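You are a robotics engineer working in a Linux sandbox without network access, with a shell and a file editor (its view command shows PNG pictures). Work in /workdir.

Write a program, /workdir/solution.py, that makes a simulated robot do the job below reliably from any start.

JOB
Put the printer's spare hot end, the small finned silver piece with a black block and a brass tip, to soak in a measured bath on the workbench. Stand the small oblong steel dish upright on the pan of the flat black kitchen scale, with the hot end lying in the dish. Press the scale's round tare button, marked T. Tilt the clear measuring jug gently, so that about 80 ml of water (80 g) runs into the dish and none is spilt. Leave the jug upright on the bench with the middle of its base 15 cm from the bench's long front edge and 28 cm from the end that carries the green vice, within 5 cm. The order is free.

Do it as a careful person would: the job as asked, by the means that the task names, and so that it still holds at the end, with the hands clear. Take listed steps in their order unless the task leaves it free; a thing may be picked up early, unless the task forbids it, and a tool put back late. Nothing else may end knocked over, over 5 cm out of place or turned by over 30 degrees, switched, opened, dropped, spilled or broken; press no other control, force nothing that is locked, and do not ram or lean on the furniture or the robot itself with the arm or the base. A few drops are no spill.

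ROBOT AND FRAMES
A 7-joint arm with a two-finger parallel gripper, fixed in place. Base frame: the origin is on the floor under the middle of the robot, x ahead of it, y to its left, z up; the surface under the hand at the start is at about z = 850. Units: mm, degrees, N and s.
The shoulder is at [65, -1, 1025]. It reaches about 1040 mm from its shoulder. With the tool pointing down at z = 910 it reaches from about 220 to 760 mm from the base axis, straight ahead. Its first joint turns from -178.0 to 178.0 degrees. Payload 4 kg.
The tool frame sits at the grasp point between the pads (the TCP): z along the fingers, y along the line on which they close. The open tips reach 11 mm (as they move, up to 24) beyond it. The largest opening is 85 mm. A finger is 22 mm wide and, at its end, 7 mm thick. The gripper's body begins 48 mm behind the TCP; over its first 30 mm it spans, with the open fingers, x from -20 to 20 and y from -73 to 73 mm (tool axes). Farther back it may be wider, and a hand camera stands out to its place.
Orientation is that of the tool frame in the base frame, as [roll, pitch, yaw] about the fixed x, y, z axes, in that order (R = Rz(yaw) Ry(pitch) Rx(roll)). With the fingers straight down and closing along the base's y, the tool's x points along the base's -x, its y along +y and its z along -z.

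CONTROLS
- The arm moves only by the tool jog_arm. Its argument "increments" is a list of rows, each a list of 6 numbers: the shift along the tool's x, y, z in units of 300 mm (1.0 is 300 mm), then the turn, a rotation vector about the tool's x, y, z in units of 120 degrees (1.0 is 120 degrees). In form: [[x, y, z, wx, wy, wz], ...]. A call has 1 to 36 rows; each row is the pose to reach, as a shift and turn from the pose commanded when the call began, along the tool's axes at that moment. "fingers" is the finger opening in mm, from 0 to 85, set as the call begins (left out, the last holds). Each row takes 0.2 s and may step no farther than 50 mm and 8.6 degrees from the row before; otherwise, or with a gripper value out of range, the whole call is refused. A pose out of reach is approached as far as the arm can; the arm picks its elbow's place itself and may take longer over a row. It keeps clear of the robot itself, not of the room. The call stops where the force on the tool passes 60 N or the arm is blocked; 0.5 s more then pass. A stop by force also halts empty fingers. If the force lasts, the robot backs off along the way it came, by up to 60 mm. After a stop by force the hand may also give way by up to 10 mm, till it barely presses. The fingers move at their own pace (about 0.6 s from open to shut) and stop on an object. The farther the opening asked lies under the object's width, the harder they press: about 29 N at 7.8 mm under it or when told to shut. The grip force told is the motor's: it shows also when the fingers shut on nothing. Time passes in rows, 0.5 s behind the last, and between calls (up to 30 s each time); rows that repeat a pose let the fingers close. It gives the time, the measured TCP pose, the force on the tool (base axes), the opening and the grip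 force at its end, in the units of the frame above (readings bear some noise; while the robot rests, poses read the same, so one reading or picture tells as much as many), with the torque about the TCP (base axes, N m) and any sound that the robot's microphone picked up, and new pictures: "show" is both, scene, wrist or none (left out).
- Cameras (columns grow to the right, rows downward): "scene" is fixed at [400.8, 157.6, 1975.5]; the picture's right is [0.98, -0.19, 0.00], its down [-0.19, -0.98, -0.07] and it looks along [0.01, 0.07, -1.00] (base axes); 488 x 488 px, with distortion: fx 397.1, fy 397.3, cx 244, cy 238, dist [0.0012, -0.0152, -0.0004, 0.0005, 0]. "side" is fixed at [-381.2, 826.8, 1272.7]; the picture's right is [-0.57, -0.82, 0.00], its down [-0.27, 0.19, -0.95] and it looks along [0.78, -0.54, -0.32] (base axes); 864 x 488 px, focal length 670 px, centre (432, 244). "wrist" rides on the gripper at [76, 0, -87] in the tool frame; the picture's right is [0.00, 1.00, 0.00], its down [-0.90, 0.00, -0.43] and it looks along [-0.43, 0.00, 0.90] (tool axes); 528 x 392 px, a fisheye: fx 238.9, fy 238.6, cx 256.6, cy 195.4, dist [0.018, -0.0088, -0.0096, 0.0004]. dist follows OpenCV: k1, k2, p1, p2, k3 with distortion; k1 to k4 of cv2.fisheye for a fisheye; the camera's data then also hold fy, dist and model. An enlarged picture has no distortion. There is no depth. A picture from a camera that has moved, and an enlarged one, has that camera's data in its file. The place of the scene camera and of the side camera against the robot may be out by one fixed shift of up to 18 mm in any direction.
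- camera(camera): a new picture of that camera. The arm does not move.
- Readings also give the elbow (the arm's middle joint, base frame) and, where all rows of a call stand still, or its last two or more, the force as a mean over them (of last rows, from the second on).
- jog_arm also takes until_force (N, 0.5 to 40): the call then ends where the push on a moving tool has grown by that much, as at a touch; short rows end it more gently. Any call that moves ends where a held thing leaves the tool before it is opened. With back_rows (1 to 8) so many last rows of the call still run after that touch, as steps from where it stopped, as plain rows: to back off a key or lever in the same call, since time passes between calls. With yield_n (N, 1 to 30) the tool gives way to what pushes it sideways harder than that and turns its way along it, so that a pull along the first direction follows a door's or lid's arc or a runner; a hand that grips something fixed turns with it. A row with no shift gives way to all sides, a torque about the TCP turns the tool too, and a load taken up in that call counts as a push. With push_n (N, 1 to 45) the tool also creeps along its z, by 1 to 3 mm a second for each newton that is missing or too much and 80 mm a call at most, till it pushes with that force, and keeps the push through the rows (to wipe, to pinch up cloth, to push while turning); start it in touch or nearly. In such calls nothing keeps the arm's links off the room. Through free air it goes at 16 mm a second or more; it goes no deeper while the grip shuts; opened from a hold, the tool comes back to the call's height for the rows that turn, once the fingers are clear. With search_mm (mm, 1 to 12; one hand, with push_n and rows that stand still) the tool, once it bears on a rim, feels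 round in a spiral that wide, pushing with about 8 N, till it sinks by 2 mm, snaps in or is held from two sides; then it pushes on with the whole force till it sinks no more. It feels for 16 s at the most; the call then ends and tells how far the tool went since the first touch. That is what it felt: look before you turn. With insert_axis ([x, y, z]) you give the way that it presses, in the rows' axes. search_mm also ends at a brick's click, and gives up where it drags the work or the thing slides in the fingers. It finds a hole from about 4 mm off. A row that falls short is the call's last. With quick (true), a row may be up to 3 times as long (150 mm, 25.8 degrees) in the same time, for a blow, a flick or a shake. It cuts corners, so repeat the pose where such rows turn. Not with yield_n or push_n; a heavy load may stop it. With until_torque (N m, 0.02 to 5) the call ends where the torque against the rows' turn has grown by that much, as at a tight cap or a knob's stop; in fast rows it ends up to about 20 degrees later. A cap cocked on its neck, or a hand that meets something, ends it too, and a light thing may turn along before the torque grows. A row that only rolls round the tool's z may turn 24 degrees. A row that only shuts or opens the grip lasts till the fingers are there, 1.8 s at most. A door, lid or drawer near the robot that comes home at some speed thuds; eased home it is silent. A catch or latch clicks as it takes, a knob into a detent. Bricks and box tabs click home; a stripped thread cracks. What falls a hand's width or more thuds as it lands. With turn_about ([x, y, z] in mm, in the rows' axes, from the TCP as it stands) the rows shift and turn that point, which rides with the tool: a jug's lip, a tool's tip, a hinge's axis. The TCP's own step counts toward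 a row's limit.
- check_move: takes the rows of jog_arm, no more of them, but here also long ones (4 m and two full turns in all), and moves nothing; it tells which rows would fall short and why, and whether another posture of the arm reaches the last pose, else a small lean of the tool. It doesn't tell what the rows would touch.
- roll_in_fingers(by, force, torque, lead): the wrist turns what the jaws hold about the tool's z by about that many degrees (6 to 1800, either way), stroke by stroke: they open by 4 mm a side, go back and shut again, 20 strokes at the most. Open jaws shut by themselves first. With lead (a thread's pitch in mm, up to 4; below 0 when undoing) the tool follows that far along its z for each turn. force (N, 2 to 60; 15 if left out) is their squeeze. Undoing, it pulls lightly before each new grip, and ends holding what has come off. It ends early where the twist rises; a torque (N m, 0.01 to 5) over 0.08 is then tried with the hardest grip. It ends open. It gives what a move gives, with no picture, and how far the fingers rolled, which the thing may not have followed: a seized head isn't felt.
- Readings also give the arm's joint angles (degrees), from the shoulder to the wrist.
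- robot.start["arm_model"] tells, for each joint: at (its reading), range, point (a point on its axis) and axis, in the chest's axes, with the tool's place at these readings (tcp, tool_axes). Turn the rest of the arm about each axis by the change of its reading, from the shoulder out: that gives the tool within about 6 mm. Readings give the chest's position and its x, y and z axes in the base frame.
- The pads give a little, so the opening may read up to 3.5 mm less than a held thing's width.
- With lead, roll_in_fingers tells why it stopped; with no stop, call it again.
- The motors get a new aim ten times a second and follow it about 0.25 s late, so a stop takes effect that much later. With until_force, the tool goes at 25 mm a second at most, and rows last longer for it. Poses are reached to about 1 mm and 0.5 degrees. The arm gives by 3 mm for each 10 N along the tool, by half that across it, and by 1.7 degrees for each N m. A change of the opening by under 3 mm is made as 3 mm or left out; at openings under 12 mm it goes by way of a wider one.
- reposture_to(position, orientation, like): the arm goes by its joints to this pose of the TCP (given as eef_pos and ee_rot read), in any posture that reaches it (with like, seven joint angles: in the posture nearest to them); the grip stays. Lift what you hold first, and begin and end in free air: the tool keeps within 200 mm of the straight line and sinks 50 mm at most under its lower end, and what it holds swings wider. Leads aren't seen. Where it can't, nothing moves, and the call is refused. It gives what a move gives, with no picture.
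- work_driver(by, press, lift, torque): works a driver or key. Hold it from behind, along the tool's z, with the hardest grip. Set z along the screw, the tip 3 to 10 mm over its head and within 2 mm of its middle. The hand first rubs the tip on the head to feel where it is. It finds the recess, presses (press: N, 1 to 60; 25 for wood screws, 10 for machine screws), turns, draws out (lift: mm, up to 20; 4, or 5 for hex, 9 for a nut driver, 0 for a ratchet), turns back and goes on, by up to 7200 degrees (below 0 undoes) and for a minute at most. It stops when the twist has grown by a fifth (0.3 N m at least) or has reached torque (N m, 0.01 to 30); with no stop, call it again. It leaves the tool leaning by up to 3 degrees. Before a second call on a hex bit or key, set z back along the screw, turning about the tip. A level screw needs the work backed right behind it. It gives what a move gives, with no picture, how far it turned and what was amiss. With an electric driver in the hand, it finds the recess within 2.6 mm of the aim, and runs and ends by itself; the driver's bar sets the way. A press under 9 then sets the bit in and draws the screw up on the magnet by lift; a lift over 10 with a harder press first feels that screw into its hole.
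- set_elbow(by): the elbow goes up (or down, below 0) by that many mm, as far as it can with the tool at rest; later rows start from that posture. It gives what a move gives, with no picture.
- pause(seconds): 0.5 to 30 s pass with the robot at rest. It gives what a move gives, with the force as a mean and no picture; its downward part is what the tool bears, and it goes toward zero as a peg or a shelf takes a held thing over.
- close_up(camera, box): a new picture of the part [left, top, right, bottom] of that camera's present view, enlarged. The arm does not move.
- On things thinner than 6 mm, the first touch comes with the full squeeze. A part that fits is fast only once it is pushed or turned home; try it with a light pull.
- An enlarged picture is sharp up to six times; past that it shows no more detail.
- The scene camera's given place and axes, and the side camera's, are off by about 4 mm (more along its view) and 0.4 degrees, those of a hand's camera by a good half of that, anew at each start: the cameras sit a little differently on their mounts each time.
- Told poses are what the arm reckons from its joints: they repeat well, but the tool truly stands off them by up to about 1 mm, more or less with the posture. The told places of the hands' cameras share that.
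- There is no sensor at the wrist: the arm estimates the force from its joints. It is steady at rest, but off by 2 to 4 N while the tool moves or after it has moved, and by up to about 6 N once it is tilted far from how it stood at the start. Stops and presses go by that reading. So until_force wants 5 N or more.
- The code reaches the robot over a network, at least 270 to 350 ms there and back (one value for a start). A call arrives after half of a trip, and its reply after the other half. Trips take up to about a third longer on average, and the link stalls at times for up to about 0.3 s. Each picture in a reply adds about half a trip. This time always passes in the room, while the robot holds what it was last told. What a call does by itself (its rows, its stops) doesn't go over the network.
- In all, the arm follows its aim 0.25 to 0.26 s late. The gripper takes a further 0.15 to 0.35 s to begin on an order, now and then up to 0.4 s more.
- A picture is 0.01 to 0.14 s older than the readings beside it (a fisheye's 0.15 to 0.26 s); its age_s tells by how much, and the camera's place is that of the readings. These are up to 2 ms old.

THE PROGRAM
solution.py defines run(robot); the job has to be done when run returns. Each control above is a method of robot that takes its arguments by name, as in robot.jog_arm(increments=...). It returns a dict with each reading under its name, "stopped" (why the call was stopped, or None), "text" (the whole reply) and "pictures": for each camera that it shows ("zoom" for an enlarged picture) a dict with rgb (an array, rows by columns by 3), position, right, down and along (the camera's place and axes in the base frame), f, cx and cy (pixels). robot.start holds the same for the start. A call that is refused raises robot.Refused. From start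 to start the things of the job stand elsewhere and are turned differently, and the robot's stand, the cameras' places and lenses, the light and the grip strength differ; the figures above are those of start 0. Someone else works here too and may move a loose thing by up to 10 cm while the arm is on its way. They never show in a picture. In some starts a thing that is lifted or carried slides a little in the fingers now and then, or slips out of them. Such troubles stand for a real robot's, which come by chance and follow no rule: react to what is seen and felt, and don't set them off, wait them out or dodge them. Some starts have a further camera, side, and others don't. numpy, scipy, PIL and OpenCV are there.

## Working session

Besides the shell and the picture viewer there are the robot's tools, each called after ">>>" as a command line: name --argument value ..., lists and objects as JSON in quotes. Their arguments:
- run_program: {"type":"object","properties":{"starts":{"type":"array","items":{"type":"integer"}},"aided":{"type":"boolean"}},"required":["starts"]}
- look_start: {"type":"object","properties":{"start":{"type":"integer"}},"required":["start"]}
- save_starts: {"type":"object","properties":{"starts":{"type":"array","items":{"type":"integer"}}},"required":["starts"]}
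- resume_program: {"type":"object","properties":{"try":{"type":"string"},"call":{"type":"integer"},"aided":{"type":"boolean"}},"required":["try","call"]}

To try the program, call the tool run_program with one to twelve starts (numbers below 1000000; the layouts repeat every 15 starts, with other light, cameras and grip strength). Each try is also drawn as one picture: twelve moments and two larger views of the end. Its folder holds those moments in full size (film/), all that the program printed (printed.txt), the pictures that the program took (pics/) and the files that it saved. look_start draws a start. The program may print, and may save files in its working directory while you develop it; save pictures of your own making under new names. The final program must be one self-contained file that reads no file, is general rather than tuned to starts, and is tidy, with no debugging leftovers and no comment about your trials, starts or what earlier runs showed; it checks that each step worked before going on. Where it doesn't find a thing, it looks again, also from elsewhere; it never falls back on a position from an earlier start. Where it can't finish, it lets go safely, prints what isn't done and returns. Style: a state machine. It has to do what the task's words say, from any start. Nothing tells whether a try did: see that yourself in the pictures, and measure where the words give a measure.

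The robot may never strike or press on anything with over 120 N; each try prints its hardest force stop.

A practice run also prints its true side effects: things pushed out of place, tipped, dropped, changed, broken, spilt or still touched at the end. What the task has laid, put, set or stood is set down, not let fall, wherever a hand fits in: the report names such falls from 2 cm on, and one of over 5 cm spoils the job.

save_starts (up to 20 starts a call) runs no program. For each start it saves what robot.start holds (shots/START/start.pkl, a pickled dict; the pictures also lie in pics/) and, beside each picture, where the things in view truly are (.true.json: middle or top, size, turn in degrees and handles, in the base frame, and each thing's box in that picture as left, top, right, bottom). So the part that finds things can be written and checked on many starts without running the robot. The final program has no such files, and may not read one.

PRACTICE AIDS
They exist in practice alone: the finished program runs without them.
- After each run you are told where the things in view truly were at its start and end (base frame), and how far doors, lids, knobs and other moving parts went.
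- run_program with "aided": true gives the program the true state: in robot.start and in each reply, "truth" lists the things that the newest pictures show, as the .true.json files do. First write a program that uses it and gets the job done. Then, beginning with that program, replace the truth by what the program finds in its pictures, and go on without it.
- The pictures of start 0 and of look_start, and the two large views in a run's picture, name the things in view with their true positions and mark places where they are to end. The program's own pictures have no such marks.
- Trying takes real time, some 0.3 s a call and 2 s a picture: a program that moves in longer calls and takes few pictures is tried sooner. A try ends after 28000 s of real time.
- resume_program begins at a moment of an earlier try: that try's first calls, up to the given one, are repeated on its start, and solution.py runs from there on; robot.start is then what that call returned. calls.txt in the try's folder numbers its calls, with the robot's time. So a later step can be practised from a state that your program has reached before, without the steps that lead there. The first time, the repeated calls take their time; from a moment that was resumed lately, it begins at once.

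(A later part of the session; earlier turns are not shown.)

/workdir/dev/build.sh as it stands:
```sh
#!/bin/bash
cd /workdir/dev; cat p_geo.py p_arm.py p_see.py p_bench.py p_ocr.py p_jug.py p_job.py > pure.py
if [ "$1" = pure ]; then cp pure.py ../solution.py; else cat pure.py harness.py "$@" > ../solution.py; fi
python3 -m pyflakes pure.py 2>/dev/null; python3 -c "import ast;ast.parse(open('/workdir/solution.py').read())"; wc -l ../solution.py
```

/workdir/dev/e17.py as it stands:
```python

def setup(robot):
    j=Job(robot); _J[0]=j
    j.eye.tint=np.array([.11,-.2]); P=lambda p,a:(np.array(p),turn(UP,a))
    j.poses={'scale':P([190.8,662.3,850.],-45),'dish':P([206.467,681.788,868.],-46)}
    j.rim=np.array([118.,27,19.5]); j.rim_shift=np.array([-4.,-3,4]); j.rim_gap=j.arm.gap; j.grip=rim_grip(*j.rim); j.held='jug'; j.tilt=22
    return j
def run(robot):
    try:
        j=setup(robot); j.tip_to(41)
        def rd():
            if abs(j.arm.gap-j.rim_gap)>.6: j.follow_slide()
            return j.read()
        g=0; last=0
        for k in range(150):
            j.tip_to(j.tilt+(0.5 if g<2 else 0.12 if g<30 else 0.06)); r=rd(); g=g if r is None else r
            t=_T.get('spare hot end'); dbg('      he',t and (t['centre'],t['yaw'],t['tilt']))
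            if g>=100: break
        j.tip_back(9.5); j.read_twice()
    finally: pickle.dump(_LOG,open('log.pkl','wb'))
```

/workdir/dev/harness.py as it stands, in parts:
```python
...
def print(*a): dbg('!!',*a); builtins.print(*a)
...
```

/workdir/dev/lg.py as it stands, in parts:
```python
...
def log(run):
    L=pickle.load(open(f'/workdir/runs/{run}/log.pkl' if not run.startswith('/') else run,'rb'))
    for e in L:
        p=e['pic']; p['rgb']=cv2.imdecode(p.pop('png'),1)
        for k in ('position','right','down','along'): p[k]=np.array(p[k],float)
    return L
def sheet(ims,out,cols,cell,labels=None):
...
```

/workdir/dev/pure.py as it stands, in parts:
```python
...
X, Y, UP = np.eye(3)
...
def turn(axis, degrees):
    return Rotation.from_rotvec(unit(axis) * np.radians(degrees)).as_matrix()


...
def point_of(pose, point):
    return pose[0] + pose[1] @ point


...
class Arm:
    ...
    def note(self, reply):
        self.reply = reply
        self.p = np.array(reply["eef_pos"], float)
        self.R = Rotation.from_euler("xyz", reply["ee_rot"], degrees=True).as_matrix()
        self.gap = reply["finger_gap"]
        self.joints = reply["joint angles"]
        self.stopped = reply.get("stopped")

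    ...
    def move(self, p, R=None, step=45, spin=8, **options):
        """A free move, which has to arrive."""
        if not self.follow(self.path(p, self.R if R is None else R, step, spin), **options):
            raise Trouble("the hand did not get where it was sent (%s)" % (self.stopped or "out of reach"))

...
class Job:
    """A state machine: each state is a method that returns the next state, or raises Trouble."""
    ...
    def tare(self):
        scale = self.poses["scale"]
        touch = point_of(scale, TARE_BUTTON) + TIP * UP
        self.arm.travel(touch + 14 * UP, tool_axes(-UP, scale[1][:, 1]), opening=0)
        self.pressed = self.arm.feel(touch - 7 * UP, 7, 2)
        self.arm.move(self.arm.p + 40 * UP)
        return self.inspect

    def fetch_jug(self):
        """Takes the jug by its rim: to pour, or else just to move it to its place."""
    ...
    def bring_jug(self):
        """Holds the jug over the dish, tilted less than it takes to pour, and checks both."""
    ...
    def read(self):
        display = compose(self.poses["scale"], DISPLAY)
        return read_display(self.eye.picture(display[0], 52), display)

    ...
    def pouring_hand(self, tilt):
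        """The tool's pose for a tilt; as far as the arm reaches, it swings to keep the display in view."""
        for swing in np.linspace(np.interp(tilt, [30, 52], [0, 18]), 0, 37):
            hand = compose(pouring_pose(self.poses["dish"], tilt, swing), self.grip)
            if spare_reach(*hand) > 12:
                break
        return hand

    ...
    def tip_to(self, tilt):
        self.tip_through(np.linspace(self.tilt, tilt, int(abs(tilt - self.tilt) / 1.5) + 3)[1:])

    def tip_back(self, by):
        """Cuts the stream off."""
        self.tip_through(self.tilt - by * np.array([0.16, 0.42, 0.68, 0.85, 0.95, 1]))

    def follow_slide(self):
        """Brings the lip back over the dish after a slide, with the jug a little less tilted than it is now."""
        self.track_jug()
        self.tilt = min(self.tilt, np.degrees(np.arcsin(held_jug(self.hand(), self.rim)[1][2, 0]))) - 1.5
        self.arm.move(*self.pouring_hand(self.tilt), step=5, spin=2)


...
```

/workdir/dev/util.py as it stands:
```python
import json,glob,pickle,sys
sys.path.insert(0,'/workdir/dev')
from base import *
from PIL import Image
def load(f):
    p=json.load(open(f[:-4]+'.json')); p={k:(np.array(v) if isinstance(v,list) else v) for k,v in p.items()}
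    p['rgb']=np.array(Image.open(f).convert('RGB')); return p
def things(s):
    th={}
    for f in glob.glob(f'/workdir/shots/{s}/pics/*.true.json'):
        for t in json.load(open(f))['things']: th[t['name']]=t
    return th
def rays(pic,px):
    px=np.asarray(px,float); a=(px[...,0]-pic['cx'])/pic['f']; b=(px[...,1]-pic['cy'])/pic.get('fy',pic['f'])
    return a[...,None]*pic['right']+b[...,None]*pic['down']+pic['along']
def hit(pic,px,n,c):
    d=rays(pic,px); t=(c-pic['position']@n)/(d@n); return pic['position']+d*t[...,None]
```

>>> resume_program --try "022_start20" --call 135 --aided true

```text
start 20: the program ran to its end; ended at 452 s after 192 calls; force stops 0; side effects: water jug tipped; water jug is still touched; picture: runs/023_start20/film.png
truly, at the start (base frame, mm): spare hot end middle [501.0, 273.0, 861.0], turned -60.0 degrees; steel dish middle [587.0, 340.0, 864.0], turned -139.0 degrees; kitchen scale tare button middle [171.0, 564.0, 869.0], slid to -0.0 (shut 0.0, open 2.0); measuring jug middle [650.0, 226.0, 922.0], turned -45.0 degrees; workbench top [368.0, 382.0, 850.0], turned -135.0 degrees; kitchen scale pan top [206.0, 677.0, 868.0], turned -45.0 degrees; printed gear middle [636.0, 106.0, 854.0], turned -135.0 degrees; nail brush middle [417.0, 332.0, 867.0], turned -53.0 degrees
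truly, at the end (base frame, mm): spare hot end middle [202.0, 687.0, 883.0], turned 135.0 degrees; steel dish middle [208.0, 683.0, 882.0], turned -45.0 degrees; kitchen scale tare button middle [171.0, 564.0, 869.0], slid to -0.0 (shut 0.0, open 2.0); measuring jug middle [270.0, 597.0, 975.0], turned -52.0 degrees; workbench top [368.0, 382.0, 850.0], turned -135.0 degrees; kitchen scale pan top [206.0, 677.0, 868.0], turned -45.0 degrees; kitchen scale middle [193.0, 664.0, 859.0], turned -45.0 degrees; small bolt middle [237.0, 527.0, 854.0], turned -5.0 degrees; blue wire end middle [280.0, 570.0, 851.0], turned -120.0 degrees; small bolt middle [226.0, 490.0, 854.0], turned -115.0 degrees; paste dabber middle [97.0, 738.0, 875.0], turned -115.0 degrees; hot plate dial middle [353.0, 658.0, 880.0], turned to 0.0 degrees (shut 0.0, open 220.0); small bolt middle [45.0, 676.0, 854.0], turned -60.0 degrees; half printed block middle [350.0, 591.0, 858.0], turned -108.0 degrees; green circuit board middle [311.0, 502.0, 858.0], turned -135.0 degrees; dryer dial middle [123.0, 802.0, 892.0], turned to 0.0 degrees (shut 0.0, open 270.0)
truly, parts that move: kitchen scale tare button slides from 0 (shut) to 2 (open) mm: -0 at the start, -0 to 2 on the way, -0 at the end; bath dial turns from 0 (shut) to 120 (open) degrees: 0 at the start, 0 to 0 on the way, 0 at the end; soldering dial turns from 0 (shut) to 220 (open) degrees: 0 at the start, 0 to 0 on the way, 0 at the end; dryer dial turns from 0 (shut) to 270 (open) degrees: 0 at the start, 0 to 0 on the way, 0 at the end; hot plate dial turns from 0 (shut) to 220 (open) degrees: 0 at the start, 0 to 0 on the way, 0 at the end; sprung charger contact slides from 0 (shut) to 5 (open) mm: -0 at the start, -0 to -0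 on the way, -0 at the end
```

```bash
cd /workdir/runs/023_start20; grep -E "read #" out.txt | awk '{printf "%s@%s(%s) ", $3,$5,$7}'; echo; grep "  he" out.txt | uniq -c; grep track out.txt
```

```text
5@41.5(282.5) 5@41.6(284.3) 5@41.7(286.1) 5@41.9(287.8) 5@42.0(289.6) 5@42.1(291.5) 5@42.2(293.2) 5@42.3(295.8) 5@42.5(297.5) 5@42.6(299.3) 5@42.7(301.1) 5@42.8(302.9) 5@42.9(304.7) 5@43.1(306.4) 5@43.2(308.2) 5@43.3(310.0) 5@43.4(311.8) 5@43.5(313.7) 5@43.7(315.5) 7@43.8(317.5) 11@43.9(319.2) 14@44.0(321.0) 16@44.1(322.8) 17@44.3(324.6) 18@44.4(326.4) 19@44.5(328.2) 20@44.6(329.9) 20@44.7(331.6) 22@44.9(333.3) 25@45.0(335.1) 28@45.1(336.8) 30@45.2(338.5) 33@45.3(340.2) 35@45.3(342.0) 37@45.4(343.8) 38@45.5(345.6) 39@45.5(347.4) 39@45.6(349.1) 40@45.6(350.9) 40@45.7(352.7) 40@45.8(354.4) 41@45.8(356.1) 43@45.9(357.9) 46@45.9(359.8) 49@46.0(361.6) 52@46.1(363.3) 54@46.1(365.1) 56@46.2(366.9) 58@46.2(368.5) 60@46.3(370.4) 62@46.4(372.1) 63@46.4(373.9) 65@46.5(375.7) 66@46.5(377.4) 67@46.6(379.2) 67@46.7(381.0) 67@46.7(382.8) 67@46.8(384.6) 67@46.8(386.3) 68@46.9(388.2) 68@47.0(390.0) 68@47.0(391.7) 68@47.1(393.5) 68@47.1(395.3) 68@47.2(397.0) 68@47.3(398.8) 70@47.3(400.5) 72@47.4(402.4) 73@47.4(404.2) 74@47.5(406.0) 76@47.6(407.8) 77@47.6(409.6) 77@47.7(411.5) 78@47.7(413.2) 80@47.8(414.9) 82@47.9(416.7) 84@47.9(418.4) 86@48.0(420.1) 88@48.0(421.9) 90@48.1(423.7) 91@48.2(425.5) 91@48.2(427.2) 91@48.3(429.0) 91@48.3(430.8) 91@48.4(432.7) 91@48.5(434.4) 92@48.5(436.2) 92@48.6(438.0) 92@48.6(439.7) 93@48.7(441.5) 96@48.8(443.3) 98@48.8(444.9) 101@48.9(446.8) 102@39.4(449.4) 102@39.4(451.7) 
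     93       he ([202.0, 687.0, 883.0], 135.0, 0)
```

```bash
cd /workdir/dev; cat > t13.py <<'EOF'
from lg import log
import sys,re
exec(open('pure.py').read())
for r in sys.argv[1:]:
    L=log(r); t=open('/workdir/runs/'+r+'/out.txt').read(); print(r); o=[]; R0=None
    for n,g,tl,tt,gap in re.findall(r'read #(\d+) (\w+) tilt (\S+) t (\S+) gap (\S+)',t):
        if tl=='None' or g=='0': continue
        e=L[int(n)]; j=e['truth'].get('measuring jug',{})
        if R0 is None: R0=e['R']; t0=float(tl); ax=e['poses']['dish'][1]@turn(UP,-np.interp(t0,[30,52],[0,18]))[:,1]; zj=R0.T@turn(ax,-t0)@UP
        o.append('%s@%s/%.1f(%s,%s,%s)'%(g,tl,np.degrees(np.arccos((e['R']@zj)[2])),tt,gap,j.get('tilt')))
    print(' '.join(o))
EOF
python3 t13.py 023_start20 021_start20 021_start25 022_start20 021_start1 021_start22| cut -c1-3200
```

```text
023_start20
5@41.5/41.5(282.5,6.0,43) 5@41.6/42.0(284.3,6.0,43) 5@41.7/42.0(286.1,6.0,43) 5@41.9/42.0(287.8,6.0,43) 5@42.0/42.3(289.6,6.0,43) 5@42.1/42.3(291.5,6.0,43) 5@42.2/42.3(293.2,6.0,43) 5@42.3/42.8(295.8,6.0,44) 5@42.5/42.8(297.5,6.0,44) 5@42.6/42.8(299.3,6.0,44) 5@42.7/42.8(301.1,6.0,44) 5@42.8/42.9(302.9,6.0,44) 5@42.9/43.3(304.7,6.0,44) 5@43.1/43.3(306.4,6.0,44) 5@43.2/43.4(308.2,6.0,44) 5@43.3/43.7(310.0,6.0,45) 5@43.4/43.7(311.8,6.0,45) 5@43.5/43.6(313.7,6.0,45) 5@43.7/43.8(315.5,6.0,45) 7@43.8/44.3(317.5,6.0,45) 11@43.9/44.2(319.2,6.0,45) 14@44.0/44.2(321.0,6.0,45) 16@44.1/44.2(322.8,6.0,45) 17@44.3/44.7(324.6,6.0,46) 18@44.4/44.8(326.4,6.0,46) 19@44.5/44.8(328.2,6.0,46) 20@44.6/44.8(329.9,6.0,46) 20@44.7/44.8(331.6,6.0,46) 22@44.9/45.2(333.3,6.0,46) 25@45.0/45.3(335.1,6.0,46) 28@45.1/45.3(336.8,6.0,46) 30@45.2/45.3(338.5,6.0,46) 33@45.3/45.3(340.2,6.0,46) 35@45.3/45.2(342.0,6.0,46) 37@45.4/45.6(343.8,6.0,47) 38@45.5/45.8(345.6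,6.0,47) 39@45.5/45.8(347.4,6.0,47) 39@45.6/45.8(349.1,6.0,47) 40@45.6/45.8(350.9,6.0,47) 40@45.7/45.8(352.7,6.0,47) 40@45.8/45.8(354.4,6.0,47) 41@45.8/46.2(356.1,6.0,47) 43@45.9/46.2(357.9,6.0,47) 46@45.9/46.2(359.8,6.0,47) 49@46.0/46.2(361.6,6.0,47) 52@46.1/46.2(363.3,6.0,47) 54@46.1/46.2(365.1,6.0,47) 56@46.2/46.2(366.9,6.0,47) 58@46.2/46.2(368.5,6.0,47) 60@46.3/46.8(370.4,6.0,48) 62@46.4/46.8(372.1,6.0,48) 63@46.4/46.8(373.9,6.0,48) 65@46.5/46.8(375.7,6.0,48) 66@46.5/46.8(377.4,6.0,48) 67@46.6/46.8(379.2,6.0,48) 67@46.7/46.8(381.0,6.0,48) 67@46.7/47.0(382.8,6.0,48) 67@46.8/47.0(384.6,6.0,48) 67@46.8/47.0(386.3,6.0,48) 68@46.9/47.1(388.2,6.0,48) 68@47.0/47.1(390.0,6.0,48) 68@47.0/47.2(391.7,6.0,48) 68@47.1/47.2(393.5,6.0,48) 68@47.1/47.2(395.3,6.0,48) 68@47.2/47.2(397.0,6.0,48) 68@47.3/47.2(398.8,6.0,48) 70@47.3/47.8(400.5,6.0,48) 72@47.4/47.8(402.4,6.0,48) 73@47.4/47.8(404.2,6.0,48) 74@47.5/47.8(406.0,6.0,48) 76@47.6/47.8(407.8,6.0,48) 77@47.6/47.8(409.6,6.0,48) 77@47.7/47.8(411.5,6.0,48) 78@47.7/47.9(413.2,6.0,49) 80@47.8/47.9(414.9,6.0,49) 82@47.9/47.9(416.7,6.0,49) 84@47.9/47.9(418.4,6.0,49) 86@48.0/48.5(420.1,6.0,49) 88@48.0/48.5(421.9,6.0,49) 90@48.1/48.5(423.7,6.0,49) 91@48.2/48.5(425.5,6.0,49) 91@48.2/48.5(427.2,6.0,49) 91@48.3/48.5(429.0,6.0,49) 91@48.3/48.5(430.8,6.0,49) 91@48.4/48.7(432.7,6.0,49) 91@48.5/48.6(434.4,6.0,49) 92@48.5/48.6(436.2,6.0,49) 92@48.6/48.6(438.0,6.0,49) 92@48.6/48.6(439.7,6.0,49) 93@48.7/49.3(441.5,6.0,50) 96@48.8/49.3(443.3,6.0,50) 98@48.8/49.3(444.9,6.0,50) 101@48.9/49.3(446.8,6.0,50) 102@39.4/39.5(449.4,6.0,40) 102@39.4/39.6(451.7,6.0,40)
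021_start20
2@44.1/44.1(379.3,5.6,45) 9@45.0/45.0(381.1,5.6,46) 19@45.9/46.1(383.0,5.6,47) 32@46.8/46.9(384.7,5.6,48) 41@47.4/47.4(386.4,5.6,49) 51@47.9/48.1(388.2,5.6,49) 60@48.2/48.1(390.0,5.6,49) 68@48.4/48.4(391.7,5.6,50) 74@48.4/48.4(393.5,5.6,50) 77@38.9/39.3(396.1,5.6,41) 92@38.9/38.9(398.4,5.6,40) 92@38.9/38.8(400.7,5.6,40)
021_start25
4@44.4/44.4(412.7,7.9,45) 13@45.3/45.5(414.6,7.9,46) 32@46.2/46.3(417.1,7.9,47) 42@46.8/46.8(418.9,7.9,47) 45@47.3/47.2(420.7,7.9,48) 54@48.1/48.0(422.4,7.9,48) 69@48.4/48.4(424.9,7.9,49) 74@38.9/39.1(427.6,7.9,39) 74@38.9/39.1(430.0,7.9,39) 73@42.9/42.9(432.4,7.9,43) 73@42.9/42.8(434.8,7.9,43) 73@43.2/43.4(436.8,7.9,44) 73@43.5/43.4(438.6,7.9,44) 73@43.8/43.8(440.4,7.9,44) 73@44.2/44.2(442.5,7.6,44) 73@44.5/44.7(444.3,7.6,45) 73@44.8/44.6(446.1,7.6,45) 73@45.1/45.1(448.0,7.6,45) 73@45.4/45.6(449.7,7.6,46) 73@45.7/45.9(451.4,7.6,46) 73@46.1/45.8(453.2,7.6,46) 73@46.4/46.3(455.0,7.6,46) 73@46.7/46.6(456.9,7.6,47) 73@47.0/47.1(458.6,7.6,47) 86@47.3/47.4(460.7,7.6,47) 87@37.8/38.1(463.4,7.6,38) 87@37.8/38.1(465.9,7.6,38)
022_start20
2@44.1/44.1(311.3,6.0,45) 8@45.0/45.0(313.3,6.0,46) 17@45.9/45.9(315.0,6.0,47) 30@46.6/46.7(317.0,6.0,48) 41@46.8/46.9(318.7,6.0,48) 41@46.8/46.9(320.5,6.0,48) 47@47.4/47.4(322.2,6.0,49) 55@47.5/47.6(324.0,6.0,49) 67@38.0/38.0(326.7,6.0,39) 67@38.0/38.0(329.1,6.0,39) 39@22.0/21.3(561.3,6.4,24) 39@22.0/21.3(564.1,6.4,24) 39@22.6/21.7(565.9,6.4,24) 39@23.3/22.2(567.7,6.4,25) 39@23.9/23.2(569.6,6.4,26) 39@24.5/23.7(571.4,6.4,26) 39@25.2/24.5(573.2,6.4,27) 39@25.8/24.9(574.9,6.4,27) 39@26.5/25.5(576.7,6.4,28) 39@27.1/26.4(578.4,6.4,29) 39@27.7/26.8(580.2,6.4,29) 39@28.4/27.6(582.0,6.4,30) 39@29.0/28.4(583.9,6.4,30) 39@29.6/29.0(585.7,6.0,30) 39@30.3/29.3(587.4,6.0,31) 39@30.9/30.3(589.4,6.0,32) 39@31.5/30.7(591.5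,6.0,32) 39@32.2/31.4(593.5,6.0,33) 39@32.8/32.1(595.4,6.0,33) 39@33.5/32.3(597.1,6.0,34) 39@34.1/33.4(598.9,6.0,35) 39@34.7/34.0(600.7,6.0,35) 39@35.4/34.4(602.4,6.0,36) 39@36.0/35.1(604.3,6.0,36) 39@36.6/35.7(606.0,6.0,37) 39@37.3/36.5(607.8,6.0,38) 39@37.9/37.2(609.8,6.0,38) 39@38.5/37.8(611.6,6.0,39) 39@39.2/38.5(613.5,6.0,40) 39@39.8/39.1(615.5,6.0,40) 39@40.5/39.8(617.2,6.0,41) 39@41.1/40.5(619.0,6.0,42) 39@41.7/41.0(620.8,6.0,42) 39@42.4/41.6(622.7,6.0,43) 39@43.0/42.2(624.5,6.0,43) 39@43.6/42.8(627.0,6.0,44) 39@44.3/43.3(628.7,6.0,44) 39@44.9/44.1(630.4,6.0,45) 39@45.5/44.7(632.1,6.0,46) 39@46.2/45.4(634.0,6.0,46) 39@46.8/45.9(635.9,6.0,47) 39@47.5/46.7(637.7,6.0,48) 40@48.1/47.4(639.4,6.0,48) 43@48.7/48.0(641.2,6.0,49) 49@49.0/48.2(643.0,6.0,49) 53@49.2/48.2(644.8,6.0,49) 56@49.3/48.8(646.6,6.0,50) 60@39.8/38.9(649.1,6.0,40) 60@39.8/39.0(651.5,6.0,40)
021_start1
5@35.7/35.7(324.9,8.4,39) 14@36.6/36.9(326.6,8.4,40) 29@37.5/37.3(328.9,8.4,40) 41@38.2/38.6(330.8,8.4,41) 44@38.7/38.6(332.5,8.4,41) 50@39.5/39.5(334.1,8.4,42) 61@40.0/40.1(335.7,8.4,43) 69@40.0/40.1(337.4,8.0,43) 84@30.5/30.7(339.9,8.0,33) 84@30.5/30.7(342.1,8.0,33)
021_start22
6@46.7/46.7(431.1,5.5,48) 17@47.6/47.3(432.9,5.5,48) 31@48.5/48.5(434.8,5.5,50) 47@49.1/49.0(436.7,5.5,50) 49@49.2/49.0(438.6,5.5,50) 58@50.0/49.8(440.4,5.5,51) 68@50.2/49.8(442.2,5.5,51) 86@40.7/40.7(444.9,5.5,42) 86@40.7/40.7(447.4,5.5,42)
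```

```bash
cd /workdir/dev; python3 - <<'EOF'
from lg import *
import re
ims=[];lb=[]
for r,sel in (('021_start20',lambda g,i:g>=50),('021_start25',lambda g,i:g in(42,45,54,69,74,86,87) ),('022_start20',lambda g,i:g in (30,41,47,55,67))):
    L=log(r); t=open('/workdir/runs/'+r+'/out.txt').read(); k=0
    for n,g,tl,tt,gap in re.findall(r'read #(\d+) (\d+) tilt (\S+) t (\S+) gap (\S+)',t):
        if tl!='None' and sel(int(g),0) and k<8:
            k+=1; e=L[int(n)]; ims.append(e['pic']['rgb']); lb.append('%s @%s age %s'%(g,tt,e['pic'].get('age_s')))
sheet(ims,'m0.png',8,170,lb)
EOF
```

```text
(no output)
```

View /workdir/dev/m0.png

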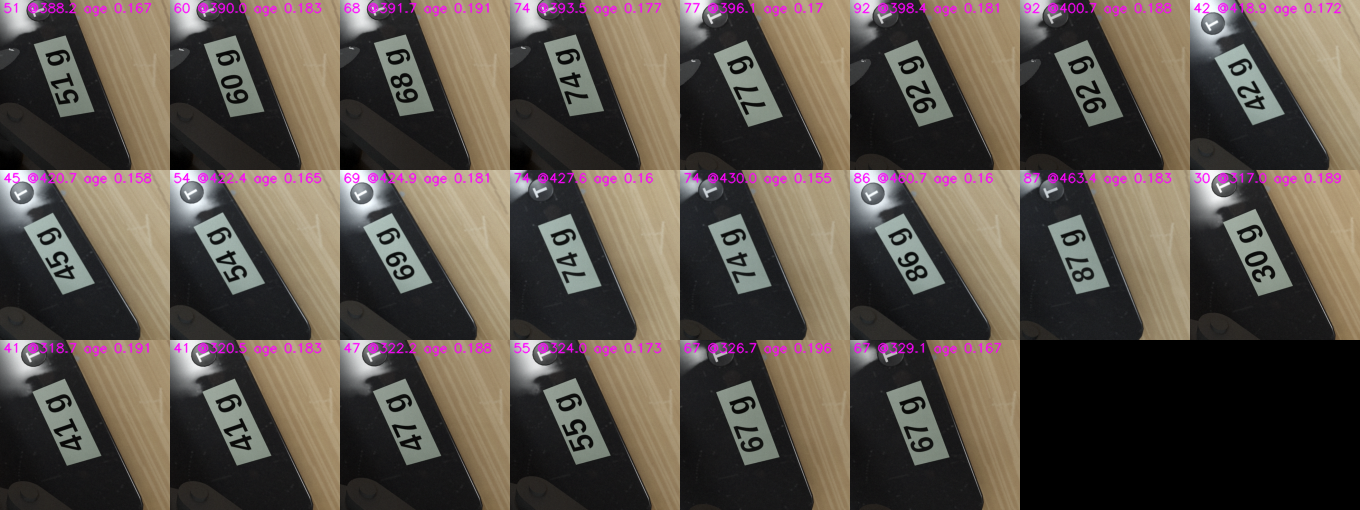

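```bash
cd /workdir/dev; cat > e18.py <<'EOF'

def steady(j,goal=100):
    j.tip_to(34)
    for k in range(4): j.tip_to(j.tilt+1.5); j.read()
    g=0
    for k in range(150):
        j.tip_to(j.tilt+0.6)
        if abs(j.arm.gap-j.rim_gap)>.6: j.follow_slide()
        r=j.read(); g=g if r is None else r
        if g>=goal: break
    j.tip_back(9.5)
    for k in range(12): j.read(); j.arm.note(j.robot.pause(seconds=.5))
EOF
cat > e19.py <<'EOF'

def run(robot):
    try: steady(setup(robot),62)
    finally: pickle.dump(_LOG,open('log.pkl','wb'))
EOF
./build.sh e17.py e18.py e19.py
```

```text
1279 ../solution.py
```

>>> resume_program --try "022_start20" --call 135 --aided true

```text
start 20: the program ran to its end; ended at 339 s after 63 calls; force stops 0; side effects: water jug tipped; water jug is still touched; picture: runs/024_start20/film.png
truly, at the start (base frame, mm): spare hot end middle [501.0, 273.0, 861.0], turned -60.0 degrees; steel dish middle [587.0, 340.0, 864.0], turned -139.0 degrees; kitchen scale tare button middle [171.0, 564.0, 869.0], slid to -0.0 (shut 0.0, open 2.0); measuring jug middle [650.0, 226.0, 922.0], turned -45.0 degrees; workbench top [368.0, 382.0, 850.0], turned -135.0 degrees; kitchen scale pan top [206.0, 677.0, 868.0], turned -45.0 degrees; printed gear middle [636.0, 106.0, 854.0], turned -135.0 degrees; nail brush middle [417.0, 332.0, 867.0], turned -53.0 degrees
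truly, at the end (base frame, mm): spare hot end middle [202.0, 687.0, 883.0], turned 135.0 degrees; steel dish middle [208.0, 683.0, 882.0], turned -45.0 degrees; kitchen scale tare button middle [171.0, 564.0, 869.0], slid to -0.0 (shut 0.0, open 2.0); measuring jug middle [273.0, 596.0, 975.0], turned -52.0 degrees; workbench top [368.0, 382.0, 850.0], turned -135.0 degrees; kitchen scale pan top [206.0, 677.0, 868.0], turned -45.0 degrees; kitchen scale middle [193.0, 664.0, 859.0], turned -45.0 degrees; small bolt middle [237.0, 527.0, 854.0], turned -5.0 degrees; blue wire end middle [280.0, 570.0, 851.0], turned -120.0 degrees; small bolt middle [226.0, 490.0, 854.0], turned -115.0 degrees; paste dabber middle [97.0, 738.0, 875.0], turned -115.0 degrees; hot plate dial middle [353.0, 658.0, 880.0], turned to 0.0 degrees (shut 0.0, open 220.0); half printed block middle [350.0, 591.0, 858.0], turned -108.0 degrees; small bolt middle [45.0, 676.0, 854.0], turned -60.0 degrees; green circuit board middle [311.0, 502.0, 858.0], turned -135.0 degrees; dryer dial middle [123.0, 802.0, 892.0], turned to 0.0 degrees (shut 0.0, open 270.0)
truly, parts that move: kitchen scale tare button slides from 0 (shut) to 2 (open) mm: -0 at the start, -0 to -0 on the way, -0 at the end; hot plate dial turns from 0 (shut) to 220 (open) degrees: 0 at the start, 0 to 0 on the way, 0 at the end; dryer dial turns from 0 (shut) to 270 (open) degrees: 0 at the start, 0 to 0 on the way, 0 at the end
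```

```bash
cd /workdir/dev; python3 t13.py 024_start20; cat > e20.py <<'EOF'

def fetch_hot_end(self):
    self.tare(); self.done['tare']=self.done['hot end']=True; self.fetch_jug(); self.bring_jug(); steady(self,100)
Job.fetch_hot_end=fetch_hot_end
EOF
./build.sh e18.py e20.py
```

```text
024_start20
3@44.2/44.2(300.7,6.0,45) 8@44.8/44.6(302.5,6.0,46) 17@45.4/45.1(305.1,6.0,46) 25@46.0/45.9(306.9,6.0,47) 36@46.6/46.6(308.8,6.0,48) 41@47.2/47.2(310.5,6.0,48) 52@47.8/47.8(312.5,6.0,49) 62@48.4/48.2(314.3,6.0,50) 79@38.9/38.8(317.0,6.0,40) 79@38.9/38.8(318.8,6.0,40) 79@38.9/38.8(320.6,6.0,40) 79@38.9/38.8(322.5,6.0,40) 79@38.9/38.8(324.3,6.0,40) 79@38.9/38.8(326.1,6.0,40) 79@38.9/38.8(328.0,6.0,40) 79@38.9/38.8(329.8,6.0,40) 79@38.9/38.8(331.7,6.0,40) 79@38.9/38.8(333.6,6.0,40) 79@38.9/38.8(335.5,6.0,40) 79@38.9/38.8(337.3,6.0,40)
1259 ../solution.py
```

>>> run_program --starts '[20]' --aided true

```text
start 20: the program ran to its end; ended at 250 s after 143 calls; force stops 0; side effects: water jug tipped; water jug is still touched; picture: runs/025_start20/film.png
truly, at the start (base frame, mm): spare hot end middle [501.0, 273.0, 861.0], turned -60.0 degrees; steel dish middle [587.0, 340.0, 864.0], turned -139.0 degrees; kitchen scale tare button middle [171.0, 564.0, 869.0], slid to -0.0 (shut 0.0, open 2.0); measuring jug middle [650.0, 226.0, 922.0], turned -45.0 degrees; workbench top [368.0, 382.0, 850.0], turned -135.0 degrees; kitchen scale pan top [206.0, 677.0, 868.0], turned -45.0 degrees; printed gear middle [636.0, 106.0, 854.0], turned -135.0 degrees; nail brush middle [417.0, 332.0, 867.0], turned -53.0 degrees
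truly, at the end (base frame, mm): spare hot end middle [501.0, 273.0, 861.0], turned -60.0 degrees; steel dish middle [209.0, 683.0, 882.0], turned -45.0 degrees; kitchen scale tare button middle [171.0, 564.0, 869.0], slid to -0.0 (shut 0.0, open 2.0); measuring jug middle [273.0, 597.0, 976.0], turned -51.0 degrees; workbench top [368.0, 382.0, 850.0], turned -135.0 degrees; kitchen scale pan top [206.0, 677.0, 868.0], turned -45.0 degrees; kitchen scale middle [193.0, 664.0, 859.0], turned -45.0 degrees; small bolt middle [237.0, 527.0, 854.0], turned -5.0 degrees; blue wire end middle [280.0, 570.0, 851.0], turned -120.0 degrees; small bolt middle [226.0, 490.0, 854.0], turned -115.0 degrees; paste dabber middle [97.0, 738.0, 875.0], turned -115.0 degrees; hot plate dial middle [353.0, 658.0, 880.0], turned to 0.0 degrees (shut 0.0, open 220.0); half printed block middle [350.0, 591.0, 858.0], turned -108.0 degrees; small bolt middle [45.0, 676.0, 854.0], turned -60.0 degrees; green circuit board middle [311.0, 502.0, 858.0], turned -135.0 degrees; dryer dial middle [123.0, 802.0, 892.0], turned to 0.0 degrees (shut 0.0, open 270.0)
truly, parts that move: kitchen scale tare button slides from 0 (shut) to 2 (open) mm: -0 at the start, -0 to 1.5 on the way, -0 at the end; bath dial turns from 0 (shut) to 120 (open) degrees: 0 at the start, 0 to 0 on the way, 0 at the end; dryer dial turns from 0 (shut) to 270 (open) degrees: 0 at the start, 0 to 0 on the way, 0 at the end; hot plate dial turns from 0 (shut) to 220 (open) degrees: 0 at the start, 0 to 0 on the way, 0 at the end; soldering dial turns from 0 (shut) to 220 (open) degrees: 0 at the start, 0 to 0 on the way, 0 at the end; sprung charger contact slides from 0 (shut) to 5 (open) mm: -0 at the start, -0 to -0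 on the way, -0 at the end
```

```bash
cd /workdir/dev; python3 t13.py 025_start20
```

```text
025_start20
4@44.2/44.2(206.2,6.0,45) 10@44.8/45.1(208.0,6.0,46) 19@45.4/45.6(209.7,6.0,47) 27@46.0/46.1(211.6,6.0,47) 36@46.6/46.7(213.4,6.0,48) 48@47.2/47.3(215.2,6.0,48) 59@47.8/47.9(217.0,6.0,49) 71@48.4/48.5(218.8,6.0,50) 84@49.0/49.4(220.7,6.0,51) 97@49.6/49.6(222.5,6.0,51) 109@50.2/50.1(224.2,6.0,51) 117@40.7/41.0(227.0,6.0,42) 117@40.7/41.0(228.9,6.0,42) 117@40.7/41.0(230.7,6.0,42) 117@40.7/41.0(232.6,6.0,42) 117@40.7/41.0(234.5,6.0,42) 117@40.7/41.0(236.4,6.0,42) 117@40.7/41.0(238.2,6.0,42) 117@40.7/41.0(240.0,6.0,42) 117@40.7/41.0(241.9,6.0,42) 117@40.7/41.0(243.9,6.0,42) 117@40.7/41.0(245.8,6.0,42) 117@40.7/41.0(247.6,6.0,42)
```

```bash
cd /workdir/dev; cat > e21.py <<'EOF'

def run(robot):
    try:
        j=setup(robot); d=j.poses['dish']; j.poses['dish']=(point_of(d,np.array([45.,0,0])),d[1]); j.arm.move(*j.pouring_hand(22),step=8); steady(j,80)
    finally: pickle.dump(_LOG,open('log.pkl','wb'))
EOF
./build.sh e17.py e18.py e21.py
```

```text
1280 ../solution.py
```

>>> resume_program --try "022_start20" --call 135 --aided true

```text
start 20: the program ran to its end; ended at 347 s after 70 calls; force stops 0; side effects: water jug tipped; spilled 20 ml or g; water jug is still touched; something was spilt; picture: runs/026_start20/film.png
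truly, at the start (base frame, mm): spare hot end middle [501.0, 273.0, 861.0], turned -60.0 degrees; steel dish middle [587.0, 340.0, 864.0], turned -139.0 degrees; kitchen scale tare button middle [171.0, 564.0, 869.0], slid to -0.0 (shut 0.0, open 2.0); measuring jug middle [650.0, 226.0, 922.0], turned -45.0 degrees; workbench top [368.0, 382.0, 850.0], turned -135.0 degrees; kitchen scale pan top [206.0, 677.0, 868.0], turned -45.0 degrees; printed gear middle [636.0, 106.0, 854.0], turned -135.0 degrees; nail brush middle [417.0, 332.0, 867.0], turned -53.0 degrees
truly, at the end (base frame, mm): spare hot end middle [202.0, 687.0, 883.0], turned 135.0 degrees; steel dish middle [208.0, 683.0, 882.0], turned -45.0 degrees; kitchen scale tare button middle [171.0, 564.0, 869.0], slid to -0.0 (shut 0.0, open 2.0); measuring jug middle [301.0, 563.0, 975.0], turned -53.0 degrees; workbench top [368.0, 382.0, 850.0], turned -135.0 degrees; kitchen scale pan top [206.0, 677.0, 868.0], turned -45.0 degrees; small bolt middle [237.0, 527.0, 854.0], turned -5.0 degrees; blue wire end middle [280.0, 570.0, 851.0], turned -120.0 degrees; kitchen scale middle [193.0, 664.0, 859.0], turned -45.0 degrees; small bolt middle [226.0, 490.0, 854.0], turned -115.0 degrees; green circuit board middle [311.0, 502.0, 858.0], turned -135.0 degrees; half printed block middle [350.0, 591.0, 858.0], turned -108.0 degrees; hot plate dial middle [353.0, 658.0, 880.0], turned to 0.0 degrees (shut 0.0, open 220.0); black wire end middle [282.0, 446.0, 851.0], turned -35.0 degrees; solder paste tin middle [404.0, 586.0, 858.0], turned -45.0 degrees; paste dabber middle [97.0, 738.0, 875.0], turned -115.0 degrees
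truly, parts that move: kitchen scale tare button slides from 0 (shut) to 2 (open) mm: -0 at the start, -0 to -0 on the way, -0 at the end; hot plate dial turns from 0 (shut) to 220 (open) degrees: 0 at the start, 0 to 0 on the way, 0 at the end; dryer dial turns from 0 (shut) to 270 (open) degrees: 0 at the start, 0 to 0 on the way, 0 at the end
```

```bash
cd /workdir/dev; python3 t13.py 026_start20
```

```text
026_start20
2@44.2/44.2(303.5,6.0,45) 3@44.8/44.6(305.3,6.0,46) 4@45.4/45.2(307.1,6.0,46) 11@46.0/45.8(308.9,6.0,47) 15@46.6/46.2(310.6,6.0,47) 22@47.2/47.0(312.4,6.0,48) 31@47.8/47.6(314.2,6.0,49) 42@48.4/48.1(316.0,6.0,49) 54@49.0/49.1(317.7,6.0,50) 68@49.6/49.8(319.4,6.0,51) 81@50.2/50.0(321.2,6.0,51) 90@40.7/40.9(323.8,6.0,42) 90@40.7/40.9(325.6,6.0,42) 90@40.7/40.9(327.6,6.0,42) 90@40.7/40.9(329.4,6.0,42) 90@40.7/40.9(331.3,6.0,42) 90@40.7/40.9(333.2,6.0,42) 90@40.7/40.9(335.1,6.0,42) 90@40.7/40.9(336.9,6.0,42) 90@40.7/40.9(338.8,6.0,42) 90@40.7/40.9(340.7,6.0,42) 90@40.7/40.9(342.5,6.0,42) 90@40.7/40.9(344.5,6.0,42)
```

View /workdir/runs/026_start20/film.png

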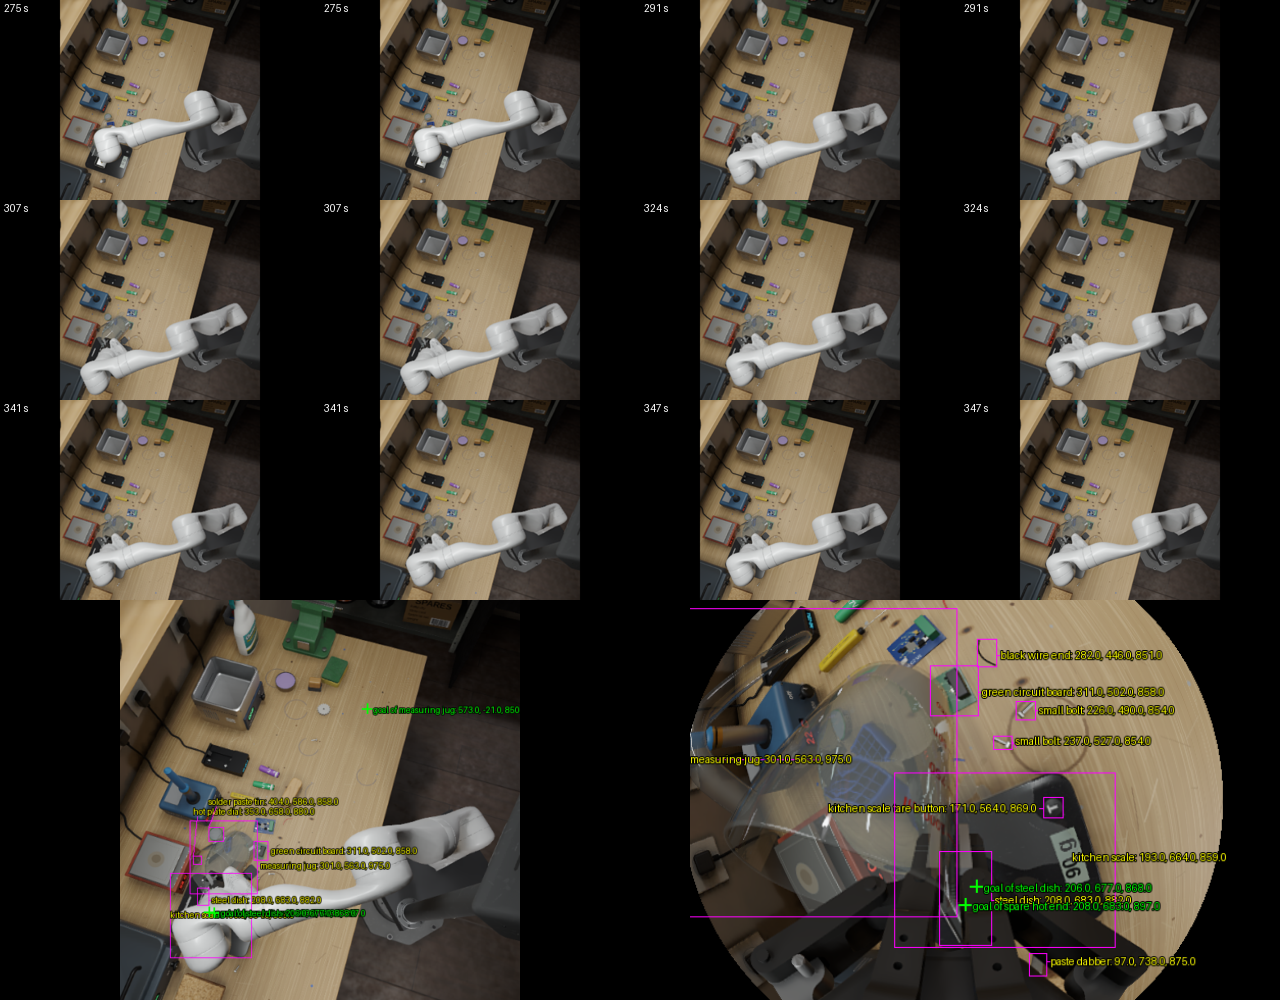

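```bash
cd /workdir/runs; ls 026_start20/film | head -40; ls ../shots/20/pics 2>/dev/null
```

```text
00_275s.png
01_275s.png
02_291s.png
03_291s.png
04_307s.png
05_307s.png
06_324s.png
07_324s.png
08_341s.png
09_341s.png
10_347s.png
11_347s.png
```

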